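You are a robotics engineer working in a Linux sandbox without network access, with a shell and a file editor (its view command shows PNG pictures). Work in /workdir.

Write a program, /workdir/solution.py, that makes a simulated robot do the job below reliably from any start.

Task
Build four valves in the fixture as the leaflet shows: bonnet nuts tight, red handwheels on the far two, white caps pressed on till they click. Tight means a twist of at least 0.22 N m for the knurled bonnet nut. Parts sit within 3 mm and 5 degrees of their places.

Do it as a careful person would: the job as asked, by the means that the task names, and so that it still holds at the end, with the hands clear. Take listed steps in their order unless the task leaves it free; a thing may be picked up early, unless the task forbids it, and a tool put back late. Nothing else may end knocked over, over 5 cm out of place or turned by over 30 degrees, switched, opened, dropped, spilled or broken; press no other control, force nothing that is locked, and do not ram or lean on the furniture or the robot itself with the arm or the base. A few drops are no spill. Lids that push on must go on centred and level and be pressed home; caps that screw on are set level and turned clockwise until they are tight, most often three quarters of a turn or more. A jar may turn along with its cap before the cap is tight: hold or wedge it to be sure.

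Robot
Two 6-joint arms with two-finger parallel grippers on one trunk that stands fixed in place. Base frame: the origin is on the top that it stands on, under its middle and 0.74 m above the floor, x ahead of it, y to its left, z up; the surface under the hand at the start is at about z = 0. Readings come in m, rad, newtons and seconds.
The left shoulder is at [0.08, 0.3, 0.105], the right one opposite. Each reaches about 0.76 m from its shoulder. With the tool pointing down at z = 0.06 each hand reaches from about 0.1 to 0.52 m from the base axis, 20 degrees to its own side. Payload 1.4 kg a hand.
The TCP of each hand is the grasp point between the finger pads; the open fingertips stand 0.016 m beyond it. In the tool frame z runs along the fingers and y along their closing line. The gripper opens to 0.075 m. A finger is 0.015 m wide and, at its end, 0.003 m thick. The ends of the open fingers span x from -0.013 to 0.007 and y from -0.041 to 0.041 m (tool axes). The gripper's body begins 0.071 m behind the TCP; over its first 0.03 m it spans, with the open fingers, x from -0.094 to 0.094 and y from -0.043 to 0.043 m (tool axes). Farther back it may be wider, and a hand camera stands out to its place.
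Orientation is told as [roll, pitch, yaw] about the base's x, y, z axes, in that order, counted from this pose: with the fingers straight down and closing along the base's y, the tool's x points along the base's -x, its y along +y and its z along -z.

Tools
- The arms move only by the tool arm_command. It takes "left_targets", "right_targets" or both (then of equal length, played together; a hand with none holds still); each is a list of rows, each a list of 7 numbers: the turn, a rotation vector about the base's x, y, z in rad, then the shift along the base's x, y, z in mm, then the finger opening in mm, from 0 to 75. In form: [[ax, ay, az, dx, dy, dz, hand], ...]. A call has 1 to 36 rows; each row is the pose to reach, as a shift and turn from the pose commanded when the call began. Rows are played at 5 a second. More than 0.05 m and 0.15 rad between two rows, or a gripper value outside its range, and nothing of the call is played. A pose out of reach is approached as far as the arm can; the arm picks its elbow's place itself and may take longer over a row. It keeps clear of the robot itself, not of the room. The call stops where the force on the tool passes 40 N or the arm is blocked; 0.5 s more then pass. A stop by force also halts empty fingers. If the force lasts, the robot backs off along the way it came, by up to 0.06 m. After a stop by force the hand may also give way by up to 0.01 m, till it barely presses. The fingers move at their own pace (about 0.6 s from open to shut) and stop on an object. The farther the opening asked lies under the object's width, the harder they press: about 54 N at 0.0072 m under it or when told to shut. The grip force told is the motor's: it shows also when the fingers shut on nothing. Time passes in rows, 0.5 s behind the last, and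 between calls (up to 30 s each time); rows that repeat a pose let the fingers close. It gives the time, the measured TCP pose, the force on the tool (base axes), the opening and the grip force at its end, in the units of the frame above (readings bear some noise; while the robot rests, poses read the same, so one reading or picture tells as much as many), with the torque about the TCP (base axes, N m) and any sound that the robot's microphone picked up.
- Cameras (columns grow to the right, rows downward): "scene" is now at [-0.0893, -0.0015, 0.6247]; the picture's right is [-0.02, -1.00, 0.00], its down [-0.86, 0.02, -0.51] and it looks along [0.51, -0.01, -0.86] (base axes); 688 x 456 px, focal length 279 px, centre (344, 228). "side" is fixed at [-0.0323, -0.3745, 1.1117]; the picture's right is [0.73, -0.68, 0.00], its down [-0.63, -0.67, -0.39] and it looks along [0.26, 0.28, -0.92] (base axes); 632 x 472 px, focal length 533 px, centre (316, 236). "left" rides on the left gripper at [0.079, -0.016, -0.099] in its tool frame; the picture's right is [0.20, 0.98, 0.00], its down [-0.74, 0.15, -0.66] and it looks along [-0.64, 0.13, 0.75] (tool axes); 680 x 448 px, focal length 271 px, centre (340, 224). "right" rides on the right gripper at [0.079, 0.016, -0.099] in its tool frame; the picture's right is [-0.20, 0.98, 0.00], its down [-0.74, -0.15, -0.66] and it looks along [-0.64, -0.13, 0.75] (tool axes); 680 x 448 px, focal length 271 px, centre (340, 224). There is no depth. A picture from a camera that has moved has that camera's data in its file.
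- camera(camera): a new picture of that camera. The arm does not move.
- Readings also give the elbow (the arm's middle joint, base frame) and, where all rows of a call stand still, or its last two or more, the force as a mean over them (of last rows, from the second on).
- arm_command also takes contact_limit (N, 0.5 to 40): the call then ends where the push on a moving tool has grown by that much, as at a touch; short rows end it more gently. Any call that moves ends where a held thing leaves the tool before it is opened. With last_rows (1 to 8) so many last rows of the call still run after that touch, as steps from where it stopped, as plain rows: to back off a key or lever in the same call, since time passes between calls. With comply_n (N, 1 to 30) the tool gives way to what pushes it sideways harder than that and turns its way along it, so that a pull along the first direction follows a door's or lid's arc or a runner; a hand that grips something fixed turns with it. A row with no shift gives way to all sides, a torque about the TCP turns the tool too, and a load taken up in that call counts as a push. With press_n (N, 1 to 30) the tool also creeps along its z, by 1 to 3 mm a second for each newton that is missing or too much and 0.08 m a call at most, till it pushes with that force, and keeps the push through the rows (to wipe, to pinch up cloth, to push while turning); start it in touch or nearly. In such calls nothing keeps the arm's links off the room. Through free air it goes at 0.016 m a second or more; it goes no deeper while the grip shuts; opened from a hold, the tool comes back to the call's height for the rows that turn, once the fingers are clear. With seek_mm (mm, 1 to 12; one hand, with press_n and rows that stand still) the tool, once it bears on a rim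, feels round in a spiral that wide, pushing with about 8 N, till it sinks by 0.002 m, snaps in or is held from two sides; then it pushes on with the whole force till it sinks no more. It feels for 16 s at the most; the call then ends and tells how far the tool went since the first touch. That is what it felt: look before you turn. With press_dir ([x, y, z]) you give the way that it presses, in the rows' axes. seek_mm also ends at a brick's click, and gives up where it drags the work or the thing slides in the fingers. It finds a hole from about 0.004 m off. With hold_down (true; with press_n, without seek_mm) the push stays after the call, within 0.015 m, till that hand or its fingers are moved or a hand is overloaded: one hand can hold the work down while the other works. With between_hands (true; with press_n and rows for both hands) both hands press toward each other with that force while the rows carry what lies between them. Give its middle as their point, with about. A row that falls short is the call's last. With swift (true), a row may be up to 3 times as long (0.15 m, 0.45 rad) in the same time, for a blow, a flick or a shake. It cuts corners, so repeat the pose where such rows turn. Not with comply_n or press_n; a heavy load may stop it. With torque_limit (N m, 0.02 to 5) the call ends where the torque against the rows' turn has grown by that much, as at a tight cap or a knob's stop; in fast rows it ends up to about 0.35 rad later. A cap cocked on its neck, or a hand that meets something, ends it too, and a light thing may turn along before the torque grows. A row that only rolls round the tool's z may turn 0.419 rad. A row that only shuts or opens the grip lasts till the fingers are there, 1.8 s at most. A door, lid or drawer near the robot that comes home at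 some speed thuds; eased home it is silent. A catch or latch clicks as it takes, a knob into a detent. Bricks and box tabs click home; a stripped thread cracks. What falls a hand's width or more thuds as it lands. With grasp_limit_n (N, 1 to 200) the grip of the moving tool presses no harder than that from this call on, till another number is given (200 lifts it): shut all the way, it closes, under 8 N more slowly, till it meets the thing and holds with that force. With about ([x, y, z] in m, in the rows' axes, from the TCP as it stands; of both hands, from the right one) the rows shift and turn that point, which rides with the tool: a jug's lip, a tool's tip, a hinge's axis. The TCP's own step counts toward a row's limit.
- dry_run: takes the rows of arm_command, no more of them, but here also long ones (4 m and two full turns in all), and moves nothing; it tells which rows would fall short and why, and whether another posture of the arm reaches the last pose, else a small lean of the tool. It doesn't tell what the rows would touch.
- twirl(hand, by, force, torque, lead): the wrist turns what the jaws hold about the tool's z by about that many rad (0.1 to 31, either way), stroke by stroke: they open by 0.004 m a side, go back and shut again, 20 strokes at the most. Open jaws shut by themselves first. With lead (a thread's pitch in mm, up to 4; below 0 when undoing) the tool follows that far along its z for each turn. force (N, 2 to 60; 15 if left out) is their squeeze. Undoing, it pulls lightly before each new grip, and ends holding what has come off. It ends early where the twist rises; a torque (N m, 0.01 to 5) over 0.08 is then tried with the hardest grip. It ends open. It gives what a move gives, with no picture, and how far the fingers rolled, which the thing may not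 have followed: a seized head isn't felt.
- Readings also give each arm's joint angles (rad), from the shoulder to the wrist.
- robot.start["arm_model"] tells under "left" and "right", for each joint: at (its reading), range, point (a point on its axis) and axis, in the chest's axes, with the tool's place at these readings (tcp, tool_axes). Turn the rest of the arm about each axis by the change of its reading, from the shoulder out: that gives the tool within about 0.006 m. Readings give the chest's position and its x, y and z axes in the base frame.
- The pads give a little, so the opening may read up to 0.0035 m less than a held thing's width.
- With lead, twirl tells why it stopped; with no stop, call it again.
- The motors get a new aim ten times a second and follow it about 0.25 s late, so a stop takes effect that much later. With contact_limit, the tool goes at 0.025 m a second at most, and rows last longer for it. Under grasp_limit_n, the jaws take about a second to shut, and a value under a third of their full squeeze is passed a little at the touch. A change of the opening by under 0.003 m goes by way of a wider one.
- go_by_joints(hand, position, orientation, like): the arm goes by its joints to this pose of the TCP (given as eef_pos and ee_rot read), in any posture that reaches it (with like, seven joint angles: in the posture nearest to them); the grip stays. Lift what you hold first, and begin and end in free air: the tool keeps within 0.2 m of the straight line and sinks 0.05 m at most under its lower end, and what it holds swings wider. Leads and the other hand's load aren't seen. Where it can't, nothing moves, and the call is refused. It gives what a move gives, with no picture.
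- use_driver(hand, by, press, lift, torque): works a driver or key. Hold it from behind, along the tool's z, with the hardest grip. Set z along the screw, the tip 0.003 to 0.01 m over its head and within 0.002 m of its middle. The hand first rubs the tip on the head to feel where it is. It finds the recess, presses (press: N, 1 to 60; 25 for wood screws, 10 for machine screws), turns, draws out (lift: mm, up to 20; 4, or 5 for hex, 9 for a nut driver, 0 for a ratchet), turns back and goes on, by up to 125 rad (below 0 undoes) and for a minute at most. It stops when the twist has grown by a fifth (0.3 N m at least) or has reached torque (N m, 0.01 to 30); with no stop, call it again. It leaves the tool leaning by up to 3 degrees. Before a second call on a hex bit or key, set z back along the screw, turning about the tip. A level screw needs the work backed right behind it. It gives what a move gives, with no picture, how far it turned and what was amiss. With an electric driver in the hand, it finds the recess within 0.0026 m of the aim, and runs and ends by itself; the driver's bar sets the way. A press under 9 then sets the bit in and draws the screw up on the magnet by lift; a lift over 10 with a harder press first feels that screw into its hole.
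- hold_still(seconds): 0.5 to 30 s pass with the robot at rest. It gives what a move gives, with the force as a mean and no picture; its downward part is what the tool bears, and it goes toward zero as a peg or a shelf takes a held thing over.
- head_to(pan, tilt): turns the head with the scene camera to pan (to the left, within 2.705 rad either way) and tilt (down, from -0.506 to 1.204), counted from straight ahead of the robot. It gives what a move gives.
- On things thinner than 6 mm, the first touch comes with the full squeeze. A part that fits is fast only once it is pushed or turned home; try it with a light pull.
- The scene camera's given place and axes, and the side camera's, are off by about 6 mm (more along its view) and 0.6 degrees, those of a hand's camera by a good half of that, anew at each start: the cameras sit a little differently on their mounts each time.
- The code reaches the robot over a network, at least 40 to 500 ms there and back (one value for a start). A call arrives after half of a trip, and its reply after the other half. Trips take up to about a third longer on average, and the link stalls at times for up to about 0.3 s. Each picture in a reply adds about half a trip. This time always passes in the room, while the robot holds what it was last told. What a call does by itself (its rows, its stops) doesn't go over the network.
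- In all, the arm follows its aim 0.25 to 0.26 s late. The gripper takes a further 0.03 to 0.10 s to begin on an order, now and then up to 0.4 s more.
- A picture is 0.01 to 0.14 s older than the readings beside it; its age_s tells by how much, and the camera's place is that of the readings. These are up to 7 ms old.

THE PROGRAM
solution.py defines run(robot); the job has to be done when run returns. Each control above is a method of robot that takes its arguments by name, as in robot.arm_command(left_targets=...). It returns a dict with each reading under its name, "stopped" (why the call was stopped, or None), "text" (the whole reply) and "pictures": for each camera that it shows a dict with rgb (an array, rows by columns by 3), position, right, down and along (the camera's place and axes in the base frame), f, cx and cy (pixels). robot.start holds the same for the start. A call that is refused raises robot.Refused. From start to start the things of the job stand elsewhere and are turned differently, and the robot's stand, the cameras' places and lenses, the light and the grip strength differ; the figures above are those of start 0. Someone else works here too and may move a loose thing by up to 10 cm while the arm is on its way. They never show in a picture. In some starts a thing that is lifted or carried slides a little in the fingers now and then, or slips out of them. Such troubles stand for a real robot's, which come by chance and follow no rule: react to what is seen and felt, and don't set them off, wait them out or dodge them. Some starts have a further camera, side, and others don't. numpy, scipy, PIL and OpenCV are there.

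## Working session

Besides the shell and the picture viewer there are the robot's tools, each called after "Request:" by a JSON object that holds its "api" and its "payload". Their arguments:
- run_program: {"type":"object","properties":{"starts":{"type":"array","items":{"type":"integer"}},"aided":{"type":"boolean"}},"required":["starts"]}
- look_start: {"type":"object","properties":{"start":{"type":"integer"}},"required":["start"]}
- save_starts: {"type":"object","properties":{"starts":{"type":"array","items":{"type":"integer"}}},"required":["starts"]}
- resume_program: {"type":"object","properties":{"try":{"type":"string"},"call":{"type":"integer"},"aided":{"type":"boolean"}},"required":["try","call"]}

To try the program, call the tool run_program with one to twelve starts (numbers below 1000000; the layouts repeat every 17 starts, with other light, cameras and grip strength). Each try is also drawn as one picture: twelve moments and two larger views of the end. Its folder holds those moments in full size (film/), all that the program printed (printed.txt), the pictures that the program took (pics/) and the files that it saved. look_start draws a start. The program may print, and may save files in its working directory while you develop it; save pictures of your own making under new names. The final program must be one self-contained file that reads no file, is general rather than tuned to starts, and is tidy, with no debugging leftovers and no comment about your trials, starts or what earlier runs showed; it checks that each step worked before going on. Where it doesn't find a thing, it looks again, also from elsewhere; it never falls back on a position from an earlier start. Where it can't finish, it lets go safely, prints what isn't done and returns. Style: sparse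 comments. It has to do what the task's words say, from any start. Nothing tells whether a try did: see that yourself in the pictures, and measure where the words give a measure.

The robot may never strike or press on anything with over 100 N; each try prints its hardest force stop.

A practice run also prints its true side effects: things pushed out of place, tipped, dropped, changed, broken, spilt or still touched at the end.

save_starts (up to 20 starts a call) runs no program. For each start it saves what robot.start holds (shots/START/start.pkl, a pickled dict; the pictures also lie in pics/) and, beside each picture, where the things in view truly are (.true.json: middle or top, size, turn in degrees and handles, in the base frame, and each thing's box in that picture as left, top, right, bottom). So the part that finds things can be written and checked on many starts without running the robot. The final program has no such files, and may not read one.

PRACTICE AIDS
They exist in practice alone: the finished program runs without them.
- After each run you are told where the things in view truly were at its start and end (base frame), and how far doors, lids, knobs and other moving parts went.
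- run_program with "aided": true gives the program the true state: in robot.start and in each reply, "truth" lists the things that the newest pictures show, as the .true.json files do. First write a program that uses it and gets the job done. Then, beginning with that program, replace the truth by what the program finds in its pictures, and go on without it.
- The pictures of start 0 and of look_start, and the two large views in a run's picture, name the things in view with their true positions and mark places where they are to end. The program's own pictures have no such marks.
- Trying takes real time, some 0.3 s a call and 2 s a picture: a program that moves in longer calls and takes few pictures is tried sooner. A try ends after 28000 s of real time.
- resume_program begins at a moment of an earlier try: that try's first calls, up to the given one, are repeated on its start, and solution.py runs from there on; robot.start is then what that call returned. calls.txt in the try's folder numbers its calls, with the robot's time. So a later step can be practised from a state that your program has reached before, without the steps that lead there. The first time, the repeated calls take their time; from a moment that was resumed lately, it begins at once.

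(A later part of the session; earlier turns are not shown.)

```bash
cd /workdir/tmp; cat n1.py | head -30; python3 n1.py nut 022 | cut -c1-230; python3 n1.py body 022 | cut -c1-200
```

```text
import sys,re,glob; sys.path[:0]=['/workdir/lib','/workdir']
from dbg import *
from core import *
def vec(s): return [np.array([float(x) for x in m.split()]) for m in re.findall(r'\[([^\]]*)\]',s)]
kind=sys.argv[1]
for f in sorted(glob.glob(f'/workdir/runs/{sys.argv[2]}_*/trace.txt')):
    snaps={n:(T,th) for n,tag,T,th in records(f.replace('trace.txt','snaps.pkl')) if tag=='hold'}
    cur=None;out=[]
    for l in open(f):
        if re.match(r'(\d+) (FETCH|FASTEN)',l):
            cur=dict(a=[],s=[],n=int(l.split()[0])) if 'FETCH' in l and kind in l else None
            if cur: out.append(cur)
        if not cur: continue
        w=l.split()+['']
        if w[1]=='held': cur['z']=float(l.split(']')[1].split()[0])
        if w[1]=='hold' and 'ray' not in cur:
            T,th=snaps[int(w[0])]; cur['ray']=unit(th[0][1][:3,3]+[0,0,.012]-T[:3,3])
        if w[1]=='mounted' and 'm' not in cur: cur['m']=vec(l)[0]
        if w[1]=='aligned': cur['a'].append(vec(l)[1])
        if w[1]=='sunk': cur['s'].append(vec(l)[0])
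    for c in out:
        if not c['s']: continue
        u=unit(c['ray']*[1,1,0]); v=np.cross(UP,u); s=np.array(c['s']); a=np.array(c['a']); bad=s[:,2]>5
        print(f.split('/')[3][4:],c['n'],'hops',len(s),'heldz %.1f'%c['z'],'tan %.2f'%(gap(c['ray'],(0,0))/-c['ray'][2]),'block %.1f'%np.median(s[bad,2]) if bad.any() else 'block  - ',
          'final z %.1f al %.1f %.1f  sunk %.1f %.1f'%(s[-1,2],a[-1]@u,a[-1]@v,s[-1]@u,s[-1]@v) if not bad[-1] else 'FAIL', ' guide %.1f %.1f'%(c['m']@u,c['m']@v), ' first %.1f %.1f -> %.1f %.1f'%(a[0]@u,a[0]@v,s[0]@u,s[0]@v))
start20 333 hops 9 heldz 0.2 tan 1.28 block 9.3 final z -0.5 al -0.2 -1.5  sunk 0.1 -1.7  guide -0.0 -0.4  first 0.0 0.6 -> -0.3 0.3
start20 452 hops 3 heldz -0.0 tan 1.12 block 10.0 final z -0.1 al -0.7 -0.5  sunk -0.4 -0.2  guide 0.3 1.4  first -0.4 0.5 -> 0.1 1.2
start20 530 hops 3 heldz -0.8 tan 1.08 block 9.1 final z -0.8 al 1.0 -1.4  sunk 1.3 -1.7  guide -0.3 1.0  first -0.1 0.2 -> -0.1 1.0
start20 607 hops 6 heldz 1.2 tan 1.79 block 11.1 final z 3.6 al -1.7 0.9  sunk -1.7 0.7  guide -0.9 0.8  first 0.2 -0.1 -> 0.1 0.3
start23 274 hops 1 heldz 0.9 tan 1.09 block  -  final z -0.8 al 0.1 0.5  sunk -0.1 0.0  guide -1.4 -0.2  first 0.1 0.5 -> -0.1 0.0
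start23 336 hops 6 heldz 0.7 tan 1.12 block 9.7 final z -0.1 al -1.3 1.3  sunk -0.8 1.0  guide -0.5 -0.1  first 0.3 0.3 -> -0.3 0.0
start23 434 hops 1 heldz 0.6 tan 1.07 block  -  final z -1.3 al 0.4 0.4  sunk -0.2 -0.9  guide 0.3 0.2  first 0.4 0.4 -> -0.2 -0.9
start23 505 hops 1 heldz -0.1 tan 1.80 block  -  final z 1.2 al -0.5 0.4  sunk -0.6 0.2  guide -0.6 1.0  first -0.5 0.4 -> -0.6 0.2
start25 294 hops 22 heldz -0.8 tan 1.07 block 9.4 FAIL  guide -1.0 -0.2  first 0.4 -0.2 -> 0.2 -0.2
start25 442 hops 3 heldz 0.6 tan 1.06 block 9.4 final z -0.6 al 0.8 -0.5  sunk 0.4 -0.9  guide -0.8 0.4  first -0.3 -0.1 -> -0.1 -0.1
start25 518 hops 1 heldz 0.3 tan 1.28 block  -  final z -1.0 al -0.3 -0.2  sunk 1.1 -0.1  guide -1.6 -0.4  first -0.3 -0.2 -> 1.1 -0.1
start25 589 hops 4 heldz 0.5 tan 1.08 block 8.2 final z -1.4 al 1.5 -0.1  sunk 1.3 -0.1  guide -0.3 0.9  first 0.5 -0.5 -> -0.1 -0.7
start25 672 hops 8 heldz 2.0 tan 2.15 block 10.2 final z 0.1 al -1.9 -1.6  sunk -1.1 -2.0  guide -0.2 1.1  first -0.1 0.1 -> -0.0 0.3
start29 289 hops 2 heldz -0.0 tan 1.13 block 9.2 final z -0.4 al -0.5 -0.1  sunk 0.1 0.6  guide -1.6 0.3  first 0.5 -0.3 -> 0.7 -0.5
start29 359 hops 1 heldz 0.2 tan 1.14 block  -  final z -0.2 al -0.7 0.0  sunk 1.2 0.3  guide -0.9 1.3  first -0.7 0.0 -> 1.2 0.3
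start29 424 hops 8 heldz 0.3 tan 1.08 block 8.2 final z -1.2 al 1.6 -0.7  sunk 2.7 -0.4  guide -1.1 0.1  first -0.1 -0.3 -> 0.3 1.1
start29 524 hops 9 heldz 0.3 tan 1.84 block 8.9 final z -0.2 al 1.6 -1.4  sunk 2.7 -2.4  guide -0.7 1.1  first -0.2 0.1 -> 0.1 0.8
start30 269 hops 20 heldz 0.2 tan 1.06 block 11.3 final z 3.5 al -1.6 -0.2  sunk -2.6 0.3  guide -1.6 -0.1  first -0.5 0.0 -> -0.1 0.1
start30 436 hops 1 heldz 0.6 tan 1.04 block  -  final z 1.6 al 0.5 -0.0  sunk 1.3 1.0  guide -0.8 -0.8  first 0.5 -0.0 -> 1.3 1.0
start30 506 hops 1 heldz 0.2 tan 1.11 block  -  final z -0.3 al -0.3 0.7  sunk 1.4 1.3  guide -0.4 0.1  first -0.3 0.7 -> 1.4 1.3
start30 579 hops 6 heldz -0.2 tan 1.31 block 8.0 final z -1.8 al 2.3 1.8  sunk 2.4 1.9  guide -0.3 1.3  first 0.4 0.4 -> 0.2 0.5
start31 346 hops 1 heldz 0.5 tan 1.11 block  -  final z -0.0 al -0.1 0.3  sunk 0.1 -0.4  guide -0.4 1.5  first -0.1 0.3 -> 0.1 -0.4
start31 413 hops 22 heldz 0.6 tan 1.36 block 9.7 FAIL  guide -1.3 1.4  first -0.1 -0.2 -> -0.1 0.2
start31 560 hops 1 heldz -0.3 tan 1.32 block  -  final z 0.7 al 0.5 -1.1  sunk 0.4 -0.2  guide -0.9 0.4  first 0.5 -1.1 -> 0.4 -0.2
start31 628 hops 3 heldz 0.2 tan 1.31 block 7.6 final z -1.8 al 1.9 0.2  sunk 2.0 0.4  guide -1.4 0.4  first 0.2 0.2 -> -0.9 0.1
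start31 703 hops 22 heldz 0.4 tan 1.10 block 8.9 FAIL  guide -1.1 -0.1  first 0.3 -0.3 -> -0.2 -0.1
start31 855 hops 22 heldz 0.4 tan 1.07 block 9.2 FAIL  guide -0.9 0.9  first -0.4 0.3 -> -0.6 0.3
start31 1000 hops 3 heldz 0.3 tan 1.04 block 8.8 final z -1.1 al -1.4 0.5  sunk -0.5 -0.9  guide -0.9 0.9  first 0.3 -0.1 -> 0.4 -0.3
start32 289 hops 1 heldz -0.2 tan 1.04 block  -  final z -0.1 al 0.1 -0.5  sunk 0.3 0.3  guide -2.0 -0.4  first 0.1 -0.5 -> 0.3 0.3
start32 360 hops 3 heldz -0.3 tan 1.02 block 8.1 final z -1.3 al -0.7 -0.3  sunk 0.9 -0.6  guide -1.0 0.0  first 0.4 -0.3 -> 1.8 -0.3
start32 442 hops 4 heldz -0.5 tan 1.05 block 8.7 final z -1.1 al 0.5 -0.2  sunk 1.7 -0.1  guide -2.0 0.6  first -0.0 -0.2 -> 2.2 0.5
start32 520 hops 5 heldz -1.9 tan 0.74 block 9.0 final z 4.5 al -0.2 -0.6  sunk 1.4 -1.7  guide -1.4 -0.1  first 0.3 -0.4 -> -0.1 0.1
start39 329 hops 8 heldz -0.3 tan 1.09 block 9.1 final z -0.8 al -0.7 -1.1  sunk -0.5 -0.6  guide -1.1 -0.9  first -0.1 0.3 -> -0.6 0.7
start39 441 hops 5 heldz 0.5 tan 1.06 block 10.4 final z 0.5 al -0.7 0.3  sunk -1.6 -1.0  guide -0.5 0.4  first 0.1 0.5 -> 0.0 -0.3
start39 531 hops 22 heldz -0.3 tan 1.12 block 10.0 FAIL  guide 0.6 0.4  first 0.5 0.3 -> -0.2 1.0
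start39 686 hops 1 heldz 0.6 tan 1.15 block  -  final z 0.4 al -0.0 0.3  sunk -0.8 -0.3  guide -0.1 0.5  first -0.0 0.3 -> -0.8 -0.3
start39 750 hops 11 heldz 0.6 tan 1.17 block 9.9 final z 1.0 al -0.5 2.6  sunk -0.2 2.4  guide -1.3 1.3  first 0.4 -0.1 -> -0.5 0.0
start47 310 hops 5 heldz 0.0 tan 1.07 block 9.6 final z 0.1 al -1.2 -1.3  sunk 0.2 -1.3  guide -1.2 -0.4  first 0.2 0.5 -> -0.2 0.2
start47 397 hops 1 heldz 0.7 tan 1.03 block  -  final z -1.6 al -0.5 0.0  sunk 1.1 0.2  guide -0.6 -1.4  first -0.5 0.0 -> 1.1 0.2
start47 491 hops 1 heldz 0.5 tan 1.11 block  -  final z -0.1 al -0.2 0.6  sunk 0.1 0.3  guide -0.5 0.3  first -0.2 0.6 -> 0.1 0.3
start47 559 hops 10 heldz -0.8 tan 1.36 block 8.7 final z -1.1 al 2.3 -1.3  sunk 3.1 -1.0  guide -1.6 0.7  first -0.0 0.5 -> 0.2 0.4
start48 351 hops 1 heldz 0.6 tan 1.07 block  -  final z -1.1 al -0.5 0.3  sunk 1.2 0.5  guide -1.0 1.1  first -0.5 0.3 -> 1.2 0.5
start48 421 hops 18 heldz -0.2 tan 1.27 block 9.5 final z -0.3 al -0.7 -1.7  sunk 1.6 -1.3  guide -1.0 1.2  first 0.9 0.4 -> 0.2 0.1
start48 596 hops 6 heldz -0.1 tan 1.04 block 8.5 final z -1.1 al -0.2 -1.7  sunk -0.4 -1.6  guide -1.3 0.4  first -0.2 0.1 -> 0.8 0.2
start48 685 hops 4 heldz 0.7 tan 1.23 block 8.0 final z -1.5 al 1.6 0.3  sunk 1.5 1.3  guide -0.9 0.2  first 0.2 -0.2 -> -0.2 -0.8
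start56 265 hops 1 heldz 0.1 tan 1.14 block  -  final z -0.6 al 0.1 -0.1  sunk 1.0 -0.0  guide -0.8 -0.0  first 0.1 -0.1 -> 1.0 -0.0
start56 332 hops 1 heldz 0.1 tan 1.11 block  -  final z -1.1 al -0.1 -0.1  sunk 0.0 -0.2  guide -1.1 0.2  first -0.1 -0.1 -> 0.0 -0.2
start56 399 hops 1 heldz -0.2 tan 1.07 block  -  final z 0.2 al 0.5 0.8  sunk -0.6 0.3  guide -0.5 0.4  first 0.5 0.8 -> -0.6 0.3
start56 473 hops 12 heldz 0.7 tan 1.11 block 10.0 final z 0.4 al -1.7 -1.4  sunk -0.4 -3.0  guide -1.0 0.9  first 0.0 -0.1 -> 0.1 -1.6
start20 81 hops 1 heldz -1.9 tan 0.87 block  -  final z -0.8 al -0.1 -0.5  sunk 0.0 -0.3  guide -0.5 0.1  first -0.1 -0.5 -> 0.0 -0.3
start20 102 hops 1 heldz -0.7 tan 0.91 block  -  final z 0.1 al -0.2 -0.5  sunk -0.9 0.2  guide -0.2 0.6  first -0.2 -0.5 -> -0.9 0.2
start20 124 hops 1 heldz 0.5 tan 0.88 block  -  final z -1.4 al -0.3 0.2  sunk -0.8 0.6  guide -0.8 0.7  first -0.3 0.2 -> -0.8 0.6
start20 143 hops 1 heldz -2.1 tan 0.92 block  -  final z 0.5 al 0.4 0.1  sunk -1.1 -0.9  guide -1.0 -0.4  first 0.4 0.1 -> -1.1 -0.9
start23 82 hops 1 heldz 0.9 tan 0.87 block  -  final z -0.1 al -0.0 0.2  sunk -0.6 0.1  guide -0.2 -0.8  first -0.0 0.2 -> -0.6 0.1
start23 112 hops 1 heldz -1.1 tan 0.87 block  -  final z -0.1 al 0.3 -0.4  sunk 0.8 1.5  guide 0.7 0.3  first 0.3 -0.4 -> 0.8 1.5
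start23 137 hops 1 heldz -0.5 tan 0.91 block  -  final z -1.1 al 0.2 -0.5  sunk 0.0 0.6  guide -0.2 0.7  first 0.2 -0.5 -> 0.0 0.6
start23 156 hops 1 heldz -1.4 tan 1.15 block  -  final z -1.8 al 0.4 0.1  sunk 1.5 1.3  guide 1.0 -0.5  first 0.4 0.1 -> 1.5 1.3
start25 79 hops 1 heldz -2.3 tan 0.84 block  -  final z -2.3 al -0.2 -0.4  sunk 1.3 -1.9  guide 0.3 -0.2  first -0.2 -0.4 -> 1.3 -1.9
start25 102 hops 1 heldz -2.9 tan 0.73 block  -  final z -3.8 al -0.2 -0.3  sunk 0.9 -0.4  guide 0.1 -0.5  first -0.2 -0.3 -> 0.9 -0.4
start25 152 hops 1 heldz 0.7 tan 0.85 block  -  final z -0.1 al -0.3 0.2  sunk -0.9 -0.7  guide -0.9 -0.1  first -0.3 0.2 -> -0.9 -0.7
start25 179 hops 1 heldz -2.5 tan 0.61 block  -  final z -4.6 al 0.2 0.3  sunk 2.0 -0.3  guide -0.1 -0.2  first 0.2 0.3 -> 2.0 -0.3
start27 94 hops 1 heldz 0.2 tan 0.96 block  -  final z -0.8 al -0.0 -0.6  sunk 0.4 -0.3  guide 0.4 -0.2  first -0.0 -0.6 -> 0.4 -0.3
start27 121 hops 1 heldz -2.7 tan 0.97 block  -  final z -1.8 al -0.4 -0.4  sunk 1.1 -0.6  guide 0.8 0.1  first -0.4 -0.4 -> 1.1 -0.6
start27 141 hops 1 heldz -0.9 tan 0.96 block  -  final z -1.2 al 0.3 0.3  sunk 0.4 0.0  guide 1.6 0.3  first 0.3 0.3 -> 0.4 0.0
start27 255 hops 1 heldz 0.7 tan 0.96 block  -  final z -0.9 al 0.3 -0.0  sunk -0.1 -0.2  guide -0.6 -0.2  first 0.3 -0.0 -> -0.1 -0.2
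start29 81 hops 1 heldz 0.7 tan 0.92 block  -  final z 0.3 al -0.4 -0.0  sunk -1.8 -0.2  guide 0.1 0.0  first -0.4 -0.0 -> -1.8 -0.2
start29 103 hops 1 heldz -0.2 tan 1.03 block  -  final z -0.1 al 0.9 1.2  sunk -0.6 0.1  guide 0.1 0.0  first 0.9 1.2 -> -0.6 0.1
start29 126 hops 1 heldz -1.9 tan 0.77 block  -  final z -0.5 al -0.1 -0.2  sunk -0.9 -0.3  guide -1.1 -0.5  first -0.1 -0.2 -> -0.9 -0.3
start29 174 hops 1 heldz -0.9 tan 0.88 block  -  final z 0.3 al -0.3 0.1  sunk -0.9 1.2  guide -0.8 0.7  first -0.3 0.1 -> -0.9 1.2
start30 80 hops 1 heldz 0.9 tan 0.92 block  -  final z 0.0 al 0.5 -0.2  sunk -1.2 0.5  guide -0.9 0.6  first 0.5 -0.2 -> -1.2 0.5
start30 107 hops 1 heldz -1.1 tan 0.88 block  -  final z -1.3 al 0.0 -0.2  sunk -0.1 -1.1  guide 0.7 -0.4  first 0.0 -0.2 -> -0.1 -1.1
start30 129 hops 1 heldz -1.0 tan 0.90 block  -  final z -0.5 al 0.2 -0.2  sunk -0.9 -0.1  guide 0.4 -0.2  first 0.2 -0.2 -> -0.9 -0.1
start30 152 hops 1 heldz -2.0 tan 1.22 block  -  final z -1.8 al -0.0 -0.1  sunk 0.2 0.2  guide 1.4 -0.2  first -0.0 -0.1 -> 0.2 0.2
start31 82 hops 1 heldz 1.5 tan 0.87 block  -  final z -2.2 al -0.5 -0.2  sunk -0.2 0.5  guide -0.9 0.3  first -0.5 -0.2 -> -0.2 0.5
start31 101 hops 1 heldz -1.8 tan 0.87 block  -  final z -2.5 al 0.7 -0.2  sunk 1.1 -0.8  guide 1.2 -0.7  first 0.7 -0.2 -> 1.1 -0.8
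start31 124 hops 1 heldz 0.1 tan 1.06 block  -  final z -0.8 al 0.3 -0.5  sunk -1.5 0.2  guide -0.7 0.8  first 0.3 -0.5 -> -1.5 0.2Traceback (most recent call last):
  File "/workdir/tmp/n1.py", line 25, in <module>
    'final z %.1f al %.1f %.1f  sunk %.1f %.1f'%(s[-1,2],a[-1]@u,a[-1]@v,s[-1]@u,s[-1]@v) if not bad[-1] else 'FAIL', ' guide %.1f %.1f'%(c['m']@u,c['m']@v), ' first %.1f %.1f -> %.1f %.1f'%(a[0]@u,a[0]@v,s[0]@u,s[0]@v))
                                                                                                                                          ~^^^^^
KeyError: 'm'
```

```bash
cd /workdir; wc -l src/*; cat build.py; cat src/f_plan.py
```

```text
  134 src/a_kin.py
  317 src/b_vis.py
  345 src/c_bench.py
  321 src/d_arm.py
  106 src/e_survey.py
  192 src/f_plan.py
  298 src/g_job.py
  154 src/h_main.py
 1867 total
import glob,sys
src=''.join(open(f).read() for f in sorted(glob.glob('/workdir/src/*.py')))
open('/workdir/lib/core.py','w').write(src)
if 'final' in sys.argv:
    open('/workdir/solution.py','w').write(''.join(l for l in src.splitlines(True) if not l.rstrip().endswith('# DEV')))


# ---------------------------------------------------------------- choosing grasps and moves

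PAD, PAD_END = np.array([[-0.002, 0, 0.008], [0.0005, 0, 0.012]])
LEANS = turn(np.arange(-8, 11)[:, None] * np.pi / 32 * np.array([0, -1, 0]))
ROLLS = turn(np.outer([0, -0.17, 0.17], [1, 0, 0])) @ DOWN
SEATS = {"body": 0.0266, "spindle": 0.0433, "nut": 0.063, "red wheel": 0.0832, "blue wheel": 0.0832, "cap": 0.0965}
ENTRIES = {"body": 0.013, "spindle": 0.0215, "nut": 0.010, "red wheel": 0.024, "blue wheel": 0.024, "cap": 0.011}
PATIENCE = 9
TIP = SEATS["spindle"] + SHAPES["spindle"].top


def seat_of(bench, kind, nest):
    return bench.fixture @ pose(p=[*NESTS[nest], SEATS[kind]])


def span(thing):
    return thing.shape.width + 0.018


def grip_point(thing, grip, approach):
    """Where the pads go for one of a part's grips, coming along the given directions."""
    axis, place, _ = grip
    if thing.upright:
        point = apply(thing.T, axis * place)
        return np.r_[point[:2], max(point[2], 0.013)]
    point = apply(thing.T, UP * 0.0075 if thing.shape.hollow else axis * place)
    return point + approach * max(0.0125 - point[2], 0) / approach[..., 2:]


def grip_of(shape, hold):
    return min(shape.grips, key=lambda grip: np.linalg.norm(grip[0] * grip[1] - apply(hold, PAD)))


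def hold_costs(arm, tools, width, rise, ignore, extra=0.0, limit=None):
    """What speaks against each tool pose; infinite where it, or the way up from it, is blocked or out of reach. With a limit,
    only so many of the likeliest are examined."""
    low, high = arm.posture(tools), arm.posture(lifted(tools, rise))
    reach, costs = np.minimum(slack(low), slack(high)), np.full(len(tools), np.inf)
    rough = extra + ((tools[:, 2, 0] + 0.19) / 0.25) ** 2 + low[:, 5] ** 2 / 8 + 0.04 / np.maximum(reach, 1e-4)
    balls = hand_balls(width, arm.mount[:, 3])
    height = (tools[:, 2, :3] @ balls[:, :3].T - balls[:, 3]).min(1) + tools[:, 2, 3]
    good = (reach > 0.025) & (np.abs(tools[:, 2, 1]) < 0.3) & (height > 0) & np.isfinite(rough)
    for q in arm.barred:
        good &= np.abs((low - q) * [2, 2, 2, 1, 1, 0.5]).max(1) > 0.15
    good = np.flatnonzero(good)[np.argsort(rough[good])[:limit]]
    if len(good):
        room, _, apart = arm.room(low[good], width, ignore)
        room = np.minimum(room, arm.room(high[good], width, ignore)[0])
        cost = rough[good] + 0.015 / np.maximum(room, 1e-4) + (np.maximum(0.045 - apart, 0) / 0.004) ** 2
        costs[good] = np.where((room > 0.002) & (apart > 0.006), cost, np.inf)
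    return costs


def fingers_free(shape, holds, width):
    """Whether, in each hold, nothing wider than the gripped place comes between the fingers."""
    x, y, z = np.einsum("npi,nij->jnp", shape.points - holds[:, None, :3, 3], holds[:, :3, :3])
    return ~((np.abs(y) > width / 2 + 0.002) & (z < 0.018) & (x < 0.009) & (x > 0.81 * z - 0.021)).any(1)


def grasps(arm, thing):
    """Ways to take a loose part, cheapest first: costs, and holds (tool poses in the part's frame)."""
    tools, extra = [], []
    cramped = gap(list(BASES.values()), thing.middle).min() < 0.13
    for (k, grip), pad in itertools.product(enumerate(thing.shape.grips[:1 if thing.upright else None]), [PAD, PAD_END][:1 + cramped]):
        axis = thing.T[:3, :3] @ grip[0]
        yaws = rot_z(heading(thing.T[:, 1])) @ YAWS if abs(axis[2]) > 0.93 else rot_z(heading(axis)) @ YAWS[::12]
        R = (yaws[:, None, None] @ LEANS[:, None] @ ROLLS[:1 + 2 * cramped]).reshape(-1, 3, 3)
        tools.append(poses(R, grip_point(thing, grip, R[:, :, 2]) - R @ pad))
        cost = 0.1 * (1 - R[:, :, 1] @ arm.T[:3, 1]) + (R[:, :, 1] @ axis / 0.1) ** 2 + 5 * (k > 0) + 9 * (pad is PAD_END)
        extra.append(np.where(thing.upright or fingers_free(thing.shape, inv(thing.T) @ tools[-1], grip[2]), cost, np.inf))
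    tools = np.vstack(tools)
    costs = hold_costs(arm, tools, span(thing), 0.012, [thing], np.hstack(extra))
    sight = np.linspace((tools @ arm.mount)[:, :3, 3], thing.middle, 9)[:-2]
    costs += 6 * (arm.bench.distance(sight, [thing]).min(0) < 0.012)
    order = np.argsort(costs)[:np.isfinite(costs).sum()]
    if thing.shape.round:
        order = order[np.sort(np.unique(np.round(thing.T[:3, 2] @ tools[order, :3, :3] / 0.07), axis=0, return_index=True)[1])]
    return costs[order], inv(thing.T) @ tools[order]


def into_nest(arm, thing, costs, holds, nest):
    """The cheapest move that brings a part into a nest: cost, hold, the part's final pose, nest."""
    ends = seat_of(arm.bench, thing.kind, nest) @ poses(YAWS if thing.shape.round else YAWS[:1], (0, 0, 0))
    tools = (ends @ holds[:, None]).reshape(-1, 4, 4)
    extra = np.where(np.abs(tools[:, 2, 0] + 0.2) < 0.27, np.repeat(costs, len(ends)) / 2, np.inf)
    total = 2 * hold_costs(arm, tools, span(thing) - 0.006, ENTRIES[thing.kind] + 0.005, [thing] + arm.bench.built[nest], extra)
    k = total.argmin()
    return total[k], holds[k // len(ends)], ends[k % len(ends)], nest


def stages(thing, hold):
    """Orientations in which a part may be let go, with their costs: upright or so nearly that it tips upright, a stage nearer
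    to that, or as it lies."""
    if thing.upright:
        return [(np.eye(3), 0)]
    shape, side = thing.shape, heading(hold[:, 2])
    sole = shape.points[shape.points[:, 2] < shape.foot + 0.0012]
    tipping = np.arctan2((sole @ rot_z(side))[:, 0].max(), shape.middle[2] - shape.foot)
    found = [(tipped(share * tipping, side), cost) for share, cost in ((0, 0), (0.25, 4), (0.5, 10), (0.65, 16), (0.8, 26))]
    if shape.hollow and tilt_of(thing.T) > 2:
        found += [(tipped(tilt, side), cost) for tilt, cost in ((1.57, 40), (1.68, 46))]
    return found + [(thing.T[:3, :3], 100)]


def free_spots(arm, thing, taker, count):
    """Places on the table, with their costs, that this arm and the one based at the taker reach easily."""
    spots = grid(0.56, 0.02) + [0.3, 0, 0.01]
    spots = spots[np.abs(spots[:, 0] - 0.28) < 0.21]
    room = arm.bench.distance(spots, [thing]) - thing.shape.radius
    costs = sum(((gap(spots, base) - 0.3) / 0.12) ** 2 for base in (taker, BASES[arm.side])) + 0.08 / np.maximum(room, 1e-4)
    costs += (np.maximum(np.abs(spots[:, 1]) - 0.3, 0) / 0.1) ** 2 + (np.maximum(0.12 - spots[:, 0], 0) / 0.02) ** 2
    costs[(room < 0.015) | (gap(spots, taker) > 0.46)] = np.inf
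    for _ in range(count):
        spot, cost = spots[costs.argmin()], costs.min()
        costs[gap(spots, spot) < 0.05] = np.inf
        if np.isfinite(cost):
            yield spot, cost


def righting_costs(arm, thing, spot):
    """For each of the yaws, the cost of taking a part that lies at the spot from its top end, as is needed to stand it up."""
    shape, leans = thing.shape, rot_y(0.72) @ YAWS[::12] @ DOWN
    R = rot_z(heading(thing.T[:, 2])) @ leans
    free = fingers_free(shape, inv(thing.T) @ poses(R, grip_point(thing, shape.grips[0], R[:, :, 2]) - R @ PAD), shape.width)
    R = (YAWS[:, None] @ leans).reshape(-1, 3, 3)
    costs = hold_costs(arm, poses(R, spot + UP * 0.003 - R @ PAD), span(thing), 0.012, [thing])
    costs = (costs.reshape(-1, 2) + 30 * ~free).min(1)
    return np.max([np.roll(costs, k) for k in (-1, 0, 1)], 0)


def relay(arm, thing, costs, holds, nest):
    """The cheapest move to a place on the table from which a part can be taken on toward the nest, as a list of one or none."""
    shape, goal, moves = thing.shape, seat_of(arm.bench, thing.kind, nest), []
    taker = min(BASES.values(), key=lambda base: gap(base, goal[:3, 3])) if thing.upright else BASES[arm.side]
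    ways = [(cost + extra, hold, R) for cost, hold in zip(costs[:120], holds) for R, extra in stages(thing, hold) if R[2] @ hold[:3, 2] < -0.45]
    if not ways:
        return []
    costs, holds, R = (np.repeat(column, len(YAWS), 0) for column in zip(*ways))
    R = np.tile(YAWS, (len(ways), 1, 1)) @ R
    ends = poses(R, np.c_[-(R @ shape.middle)[:, :2], np.repeat([-(shape.points @ way[2][2]).min() for way in ways], len(YAWS))])
    yaws, tops = (np.arctan2(R[:, 1, k], R[:, 0, k]) for k in (0, 2))
    for spot, cost in free_spots(arm, thing, taker, 5 if thing.upright else 14):
        easiest = heading(spot - taker) - heading(goal[:3, 3] - taker) + heading(goal[:, 0])
        onward = np.arccos(np.cos(yaws - easiest)) * (not shape.round)
        if not thing.upright:
            lying = np.minimum(righting_costs(arm, thing, spot), 60)[np.round(tops / np.radians(15)).astype(int)]
            onward = np.where(R[:, 2, 2] < 0.78, lying, onward)
        there = pose(p=spot * [1, 1, 0]) @ ends
        total = hold_costs(arm, there @ holds, span(thing), 0.012, [thing], costs + onward + cost, 400)
        k = total.argmin()
        if np.isfinite(total[k]):
            moves.append((20 + total[k] + 10 * gap(BASES[arm.side], arm.bench.fixture[:3, 3]), holds[k], there[k], None))
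    return sorted(moves, key=lambda move: move[0])[:1]


def plan_with(arm, thing, nests):
    """Moves, cheapest first: into each nest that the arm can serve, else to a better place on the table."""
    costs, holds = grasps(arm, thing)
    moves = [into_nest(arm, thing, costs, holds, nest) for nest in nests if len(holds) and thing.upright]
    return sorted((move for move in moves if np.isfinite(move[0])), key=lambda move: move[0]) or relay(arm, thing, costs, holds, nests[0])


def best_push(arm, thing):
    """A push with the flat of the shut fingers that gets a part out of a cramped place: cost, first tool pose, shift."""
    R = (YAWS[:, None, None] @ LEANS[1::2, None] @ ROLLS).reshape(-1, 3, 3)
    R, ways = np.vstack([R, R]), unit(np.vstack([R[:, :, 1], -R[:, :, 1]]) * [1, 1, 0])
    centre = apply(thing.T, UP * min(thing.shape.grip, 0.02)) * [1, 1, 0]
    track = centre + UP * (thing.shape.radius + 0.004) + np.multiply.outer([0.02, 0.04, 0.06], ways)
    costs = ((np.min([gap(track[-1], place) for place in (*BASES.values(), POST[0])], 0) - 0.3) / 0.035) ** 2
    costs[arm.bench.distance(track, [thing]).min(0) < thing.shape.radius] = np.inf
    back = ((apply(thing.T, thing.shape.points) - centre) @ ways.T).min(0) - 0.012
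    first = centre + UP * 0.012 + ways * back[:, None] - R @ PAD_END
    for length in (0, 0.065):
        costs = hold_costs(arm, poses(R, first + ways * length), 0.002, 0.012, [thing], costs)
    k = costs.argmin()
    return costs[k], pose(R[k], first[k]) if np.isfinite(costs[k]) else None, ways[k] * length


def choose(bench, kind, nests):
    """The arm and the part to go for next: one that goes straight into few nests comes first."""
    things = [thing for thing in bench.loose if thing.kind == kind and thing.failures < PATIENCE]
    things.sort(key=lambda thing: thing.failures / 4 - thing.merit)
    options = []
    for thing in things[:len(nests) + 2]:
        plans = [(plan_with(arm, thing, nests), arm) for arm in bench.arms]
        served = {move[3] for moves, _ in plans for move in moves} - {None}
        doubt = 15 * thing.failures + 40 * (things.index(thing) >= len(nests))
        options += [(moves[0][0] + 3 * len(served) + doubt + arm.parked(), arm, thing) for moves, arm in plans if moves]
    options = options or [(best_push(arm, thing)[0], arm, thing) for thing in things[:len(nests)] for arm in bench.arms]
    return min([(np.inf, None, None)] + options, key=lambda option: option[0])[1:]
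```

```bash
cd /workdir; cat src/g_job.py
```

```text
# ---------------------------------------------------------------- handling parts

HOVER, PITCH, TIGHT_NUT, TWIST = 0.095, 0.0015, 0.0567, 0.4


def look_at(arm, thing):
    view = arm.look()
    view.free = view.without(arm.bench.hulls_before(view, thing.middle))
    return view


def confirm(arm, thing):
    """Looks whether a loose part is still there, and notes where exactly. A pose that fits two pictures is kept."""
    before, view = Thing(thing.kind, thing.T), arm.look()
    place = thing.middle  # DEV
    seen = arm.bench.note(view, thing.middle)
    if thing in arm.bench.loose and not (thing in seen and thing.kind == before.kind and abs(thing.T[:, 2] @ before.T[:, 2]) > 0.95):
        T, share = sharpen(view, before.shape, before.T, view.free, 0.005)
        if share > max(0.6, sharpen(view, thing.shape, thing.T, view.free)[1] * (thing in seen)):
            thing.kind, thing.shape, thing.T, seen = before.kind, before.shape, T, [thing]
            thing.check_side(view, view.free)
    dbg("hover", before.kind, thing in seen, thing.kind, place * 1000, (thing.middle - place) * 1000, thing.merit, "tilt", np.degrees(tilt_of(thing.T)))  # DEV
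    snap(view, seen, "hover")  # DEV
    return thing in seen and thing.kind == before.kind


def approach(arm, thing, opening, plan):
    """Brings the hand over a loose part until its camera confirms it. The plan gives a tool pose and what else was
    chosen; its latest result is handed on."""
    looks = 0
    for _ in range(25):
        tool, *rest = plan()
        if tool is None:
            break
        before = arm.T
        with contextlib.suppress(NoWay):
            arm.hover(tool, max(HOVER, thing.middle[2] + 0.05), opening, back=0.04 * (not thing.upright))
            if looks > 2 or (looks and gap(arm.T[:3, 3], before[:3, 3]) < 0.025):
                return tool, *rest
            looks += 1
            if not confirm(arm, thing):
                thing.merit, thing.failures = thing.merit - 0.3, thing.failures + 2
                raise Trouble("the part is not where it was seen")
    raise NoWay(f"no way to get at the {thing.kind}")


def push_free(arm, thing):
    first, shift = approach(arm, thing, 0.002, lambda: best_push(arm, thing)[1:])
    arm.line(arm.above(first, 0.008))
    arm.settle(first, 0.002, PAD_END, 3)
    arm.line(pose(p=shift) @ arm.aimed(), 0.005)
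    thing.T, thing.merit = pose(p=0.85 * shift) @ thing.T, 0.5
    arm.rise(0.07)
    look_near(arm, thing.middle)


def pick(arm, thing, hold):
    tool, lean = thing.T @ hold, 0.007 if abs(thing.T[2, 2]) > 0.93 else 0.03
    grip = axis, place, width = grip_of(thing.shape, hold)
    pad = apply(inv(tool), grip_point(thing, grip, tool[:3, 2]))
    arm.line(arm.above(tool, 0.012), 0.015)
    view = look_at(arm, thing)
    T, share = sharpen(view, thing.shape, thing.T, view.free, 0.003, lean)
    dbg("close look", (T - thing.T)[:3, 3] * 1000, apply(T, thing.shape.points)[:, 2].min() * 1000, share)  # DEV
    snap(view, [Thing(thing.kind, T)], "close")  # DEV
    if share > 0.35:
        thing.T = T
    elif thing.upright:
        raise Trouble(f"the {thing.kind} is not between the fingers")
    if (thing.kind == "body" or (share > 0.5 and not thing.sure)) and thing.check_side(view, view.free):
        raise Trouble(f"the {thing.kind} faces another way")
    thing.T = arm.bench.grounded(view, thing)
    tool[:3, 3] += grip_point(thing, grip, tool[:3, 2]) - apply(tool, pad)
    arm.line(pose(p=tool[:3, 3] - arm.T[:3, 3]) @ arm.aimed())
    arm.settle(tool, 0.0015, PAD, 3)
    arm.grip(0)
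    dbg("grip", arm.width * 1000, (arm.T - tool)[:3, 3] * 1000, arm.q)  # DEV
    if not 0.92 * width - 0.0012 < arm.width < 1.1 * width + 0.002:
        raise Trouble(f"the fingers did not close on the {thing.kind}")
    view = look_at(arm, thing)
    across, point, axis = arm.T[:3, 1], apply(thing.T, axis * place), thing.T[:3, :3] @ axis
    thing.T = moved(thing.T, np.r_[np.cross(across, axis) * (across @ axis), -across * apply(inv(arm.T), point)[1]], point)
    T, share = max((sharpen(view, thing.shape, thing.T, view.free, 0.0015, lean, way) for way in (across, None)), key=lambda fit: fit[1])
    dbg("held", (T - thing.T)[:3, 3] * 1000, apply(T, thing.shape.points)[:, 2].min() * 1000, tilt_of(T), share)  # DEV
    if share > 0.4:
        thing.T = arm.bench.grounded(view, Thing(thing.kind, T))
    snap(view, [thing], "held")  # DEV
    arm.bench.loose.remove(thing)
    thing.origin, thing.T, arm.held = thing.T, inv(arm.T) @ thing.T, thing
    arm.rise(0.03)


def check_hold(arm, view):
    """Follows the held part if it has slid in the fingers. A cap shows too little of itself to tell a swing."""
    thing, T, axes = arm.held, arm.T @ arm.held.T, arm.T[:3, :3]
    firm = refit(view, thing.shape, T, [0.005, 0.01, 0.01, 0.0005, 0.0004, 0.0005], view.free, axes)
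    turns, spread = np.outer([0, -0.12, 0.12, -0.25, 0.25], axes[:, 1]), 0.06
    if thing.kind == "cap":
        turns, spread = turns[:1], 0.01
    elif not thing.shape.round:
        turns = np.vstack([turns, np.outer([-0.12, 0.12, -0.25, 0.25], T[:3, 2])])
    slid = max((refit(view, thing.shape, moved(T, np.r_[vector, 0, 0, 0], apply(arm.T, PAD)),
                      [0.01, spread, 0.03, 0.002, 0.0004, 0.004], view.free, axes) for vector in turns), key=lambda fit: fit[1])
    T, share, _ = slid if slid[1] > max(0.55, firm[1] + (0.2 if thing.shape.round else 0.12)) else firm
    dbg("hold", firm[1], slid[1], "SLID" * (T is slid[0]), (inv(arm.T) @ T - thing.T)[:3, 3] * 1000, turn_of((inv(arm.T) @ T @ inv(thing.T))[:3, :3]))  # DEV
    snap(view, [Thing(thing.kind, T)] + arm.bench.mounted(), "hold")  # DEV
    thing.T = inv(arm.T) @ T
    return share


def holding(arm, end):
    """The tool pose that gives the held part this pose."""
    return end @ inv(arm.held.T)


def release(arm):
    thing, arm.held = arm.held, None
    thing.T = arm.T @ thing.T
    arm.play([arm.q], thing.shape.width + 0.012)
    return thing


def set_down(arm, end):
    thing = arm.held
    arm.hover(holding(arm, end), HOVER)
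    view, middle = arm.look(), apply(end, thing.shape.middle)
    check_hold(arm, view)
    arm.bench.note(view, middle)
    if arm.bench.distance(middle[None])[0] < thing.shape.radius + 0.005:
        raise NoWay("the place is taken")
    tool = holding(arm, end)
    arm.line(lifted(tool, 0.006), 0.012)
    sink(arm, tool[2, 3] - 0.006, 0.005, 0.005)
    arm.bench.loose.append(release(arm))
    R = turn(unit(np.cross(end[:3, 2], UP)) * tilt_of(end) * (end[2, 2] > 0.78)) @ end[:3, :3]
    thing.T, thing.eye, thing.sure = thing.shape.resting(R, thing.middle), thing.middle + UP, abs(R[2, 2]) < 0.5
    arm.rise(0.045)


def sink(arm, level, push, air):
    """Lowers the held part to a level, or until it stands still with the command leading it by the push. Past the air gap the
    command slants so that the force stays upright. Gives the tool's pose before the last step."""
    lag, give = np.clip(arm.T[2, 3] - arm.aimed()[2, 3], -0.012, 0.002), arm.yielding(arm.held.middle)[1]
    slant = np.clip(-0.7 * give / give[2], -0.5, 0.5) * [1, 1, 0]
    for k, lead in enumerate([push - air, air] + [0] * 10):
        before, start = arm.T, arm.aimed()
        path = between(start, lifted(start, before[2, 3] - lag - push - start[2, 3]), 2)
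        arm.follow([path[0], pose(p=slant * lead) @ path[1]])
        dbg("sink", (arm.T[2, 3] - level) * 1000, (arm.T - before)[:3, 3] * 1000, arm.reply[arm.side + "_ft_force"], slant)  # DEV
        if not level < arm.T[2, 3] < before[2, 3] - 0.0012:
            break
    return before if k else arm.T


def fit_mounted(arm, view, kind, nest, play, height=None):
    """The pose of a part in a nest, with the share of its edges that fit; play is its spread sideways and up."""
    seat = lifted(seat_of(arm.bench, kind, nest), (height or SEATS[kind]) - SEATS[kind])
    free = view.without(arm.bench.hulls_before(view, seat[:3, 3]) + arm.load_hulls(), 2)

    def edges(eye):
        rows = SHAPES[kind].edges(eye)
        for thing in arm.bench.built[nest]:
            if thing.kind != kind:
                T = inv(thing.T) @ seat
                rows = rows[~thing.shape.hides(apply(T, rows[:, :3]), apply(T, eye))]
        return rows

    spread = np.array([0.005, 0.005, 0.02, play[0], play[0], play[1]])
    start, _ = best_shift(view, edges, seat, grid(1.5, 0.5, np.diag(spread[3:])), free)
    T, share, count = fit_edges(view, edges, seat, spread, free, start, reaches=(3, 2, 1.5, 1.5))
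    dbg("mounted", kind, nest, (T - seat)[:3, 3] * 1000, tilt_of(T), share, count)  # DEV
    snap(view, [Thing(kind, T)], "mounted")  # DEV
    return T, share * min(1, count / 20)


def insert(arm, end, nest):
    """Lowers the held part into or onto its seat. Where it meets a rim instead, it tries the likeliest place left."""
    thing, entry = arm.held, ENTRIES[arm.held.kind]
    over = max(entry, TIP - SEATS["nut"] if thing.kind == "nut" else 0)
    arm.hover(holding(arm, end), holding(arm, end)[2, 3] + over + 0.014, leeway=0)
    view = arm.look_at_fixture()
    if check_hold(arm, view) < 0.25:
        raise Trouble(f"the {thing.kind} has turned in the fingers")
    for below in arm.bench.built[nest][1::2] or arm.bench.built[nest]:
        guide, share = fit_mounted(arm, view, below.kind, nest, (0.001, 0.0002))
        if share > 0.45:
            end = pose(p=(apply(guide, UP * below.shape.grip) - end[:3, 3]) * [0.6, 0.6, 0]) @ end
            break
    if over > entry:
        high = arm.true_poses([arm.raised(arm.posture(holding(arm, end)), holding(arm, end)[2, 3] + over - 0.008, 0)])[0][0]
        arm.line(high)
        arm.settle(high, 0.0015, thing.T[:3, 3], 4, 0.2)
    tool, foot = holding(arm, end), thing.T[:3, 3]
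    arm.line(pose(p=(arm.aimed() - arm.T)[:3, 3] * [1, 1, 0]) @ lifted(tool, entry + 0.004), 0.006)
    offsets, swerve = grid(0.005, 0.00025), np.zeros(3)
    chance = (1 + (gap(offsets @ rot_z(heading(tool[:, 0])) / [0.0022, 0.0018, 1], (0, 0))) ** 2) ** -2
    catch, tries = {"nut": (0.0014, 22), "body": (0.0026, 10)}.get(thing.kind, (0.0026, 14))
    for k in range(tries):
        aim = offsets[cv2.GaussianBlur(chance.reshape(41, 41), (0, 0), 2).argmax()]
        arm.settle(pose(p=aim - swerve) @ lifted(tool, entry + 0.003), 0.0007, foot, 4, 0.2)
        above, start = arm.aimed(), apply(arm.T, foot)
        dbg("aligned", k, aim * 1000, (start - end[:3, 3]) * 1000)  # DEV
        touch = apply(sink(arm, tool[2, 3] - 0.008, 0.008, 0.004), foot)
        dbg("sunk", (apply(arm.T, foot) - end[:3, 3]) * 1000, (touch - end[:3, 3]) * 1000)  # DEV
        if apply(arm.T, foot)[2] - end[2, 3] < (0.008 if thing.kind == "body" else 0.005):
            return
        chance *= 1 - 0.8 * np.exp(-(gap(offsets, touch - end[:3, 3]) / catch) ** 2)
        swerve += ((touch - start) * [1, 1, 0] - swerve) / min(k + 2, 4)
        arm.line(lifted(above, 0.001), 0.005)
    raise Trouble(f"the {thing.kind} does not go into its seat")


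def press_home(arm):
    """Pushes the held cap straight down, harder each time, until it clicks."""
    foot, start = arm.held.T[:3, 3], inverse(arm.side, arm.aim)
    place = apply(arm.T, foot)
    for force in (3, 6, 10, 14, 18):
        if not arm.clicked and gap(apply(arm.T, foot), place) < 0.003:
            arm.play([start - arm.yielding(foot)[0] * force * share for share in (0.8, 1)])
            dbg("press", force, (apply(arm.T, foot) - place) * 1000, arm.clicked)  # DEV
    if not arm.clicked:
        raise Trouble("the cap does not click")


def stroke_turns(arm, nest):
    """Tool orientations of the longest clockwise stroke about a nest's axis."""
    centre, best = seat_of(arm.bench, "nut", nest)[:3, 3] + UP * 0.006, []
    yaws = turn((heading(centre - BASES[arm.side]) - np.arange(-16, 17) * 0.14)[:, None] * UP)
    for lean in (0.1, 0.05, 0.15, 0, 0.2, 0.25, 0.3, 0.35, 0.4, 0.45, 0.5):
        R = yaws @ rot_y(-lean) @ DOWN
        good = np.isfinite(hold_costs(arm, poses(R, centre - R @ PAD), 0.05, 0.008, arm.bench.built[nest]))
        for run in np.split(np.arange(len(R)), np.flatnonzero(~good)):
            best = R[run[1:]] if len(run) - 1 > 1.1 * len(best) else best
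    return best


def twist(arm):
    return arm.reply[arm.side + "_torque"][2]


def regrip(arm, stroke, index, lags):
    """Swings the open fingers round a nut to one pose of the stroke and shuts them there."""
    here = (stroke[:, :3, 1] @ arm.T[:3, 1]).argmax()
    way = np.linspace(here, index, abs(here - index) + 1).astype(int)
    arm.follow(pose(p=-np.mean(lags, 0)) @ stroke[way], 0.05)
    lags.append((arm.T - arm.aimed())[:3, 3])
    arm.settle(stroke[index], 0.0013, PAD, 2)
    arm.grip(0)
    if abs(arm.width - SHAPES["nut"].width) > 0.004:
        raise Trouble("the fingers did not close on the nut")


def tighten(arm, centre, idle):
    """Turns the gripped nut on slowly; tells whether the twist, less that of free turning, reached its mark."""
    start = lifted(arm.aimed(), -0.008)
    for angle in np.arange(1, 11) * 0.05:
        arm.follow([moved(start, np.r_[0, 0, -angle, 0, 0, 0], centre)] * 2)
        dbg("tighten", angle, twist(arm), idle, (apply(arm.T, PAD) - centre) * 1000, arm.q[5])  # DEV
        if twist(arm) - idle > TWIST:
            return True
    return False


def screw_down(arm, nest):
    """Turns a nut stroke by stroke until the twist rises, then takes a fresh grip and tightens it."""
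    nut, R = arm.bench.built[nest][-1], stroke_turns(arm, nest)
    if len(R) < 6:
        raise Trouble("no room to turn the nut")
    centre, middle = nut.T[:3, 3] + UP * 0.0095, len(R) // 2 - 2
    start = pose(R[middle], centre - R[middle] @ PAD)
    arm.hover(start, TIP + 0.02, 0.05, 0)
    arm.look_at_fixture()
    arm.line(start)
    lags, idle, turned, free = [(arm.T - arm.aimed())[:3, 3]], [], 0.0, True
    if nut.failures:
        # It may have started cocked: back it off first.
        stroke = poses(R, centre - R @ PAD)
        regrip(arm, stroke, len(R) - 1, lags)
        arm.follow(pose(p=-np.mean(lags, 0)) @ stroke[::-1])
        arm.play([arm.q], 0.05)
    while not nut.fast:
        if turned > 60:
            raise Trouble("the nut does not get tight")
        stroke = poses(R, centre - R @ PAD)
        regrip(arm, stroke, 0 if free else middle, lags)
        start = arm.T
        if free:
            free = arm.follow(pose(p=-np.mean(lags, 0) - UP * 0.005) @ stroke, torque_limit=0.15)
            idle += [twist(arm)] * free
        else:
            nut.fast, free = tighten(arm, centre, np.median(idle or [0.2])), True
        angle = (heading(start[:, 1]) - heading(arm.T[:, 1]) + 0.5) % (2 * np.pi) - 0.5
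        nut.T[2, 3] = max(TIGHT_NUT, nut.T[2, 3] - angle * PITCH / 2 / np.pi)
        turned, centre = turned + max(angle, 1), nut.T[:3, 3] + UP * 0.0095
        dbg("stroke", len(R), turned, free, arm.width * 1000, (apply(arm.T, PAD) - centre) * 1000, twist(arm))  # DEV
        arm.play([arm.q], 0.05)
```

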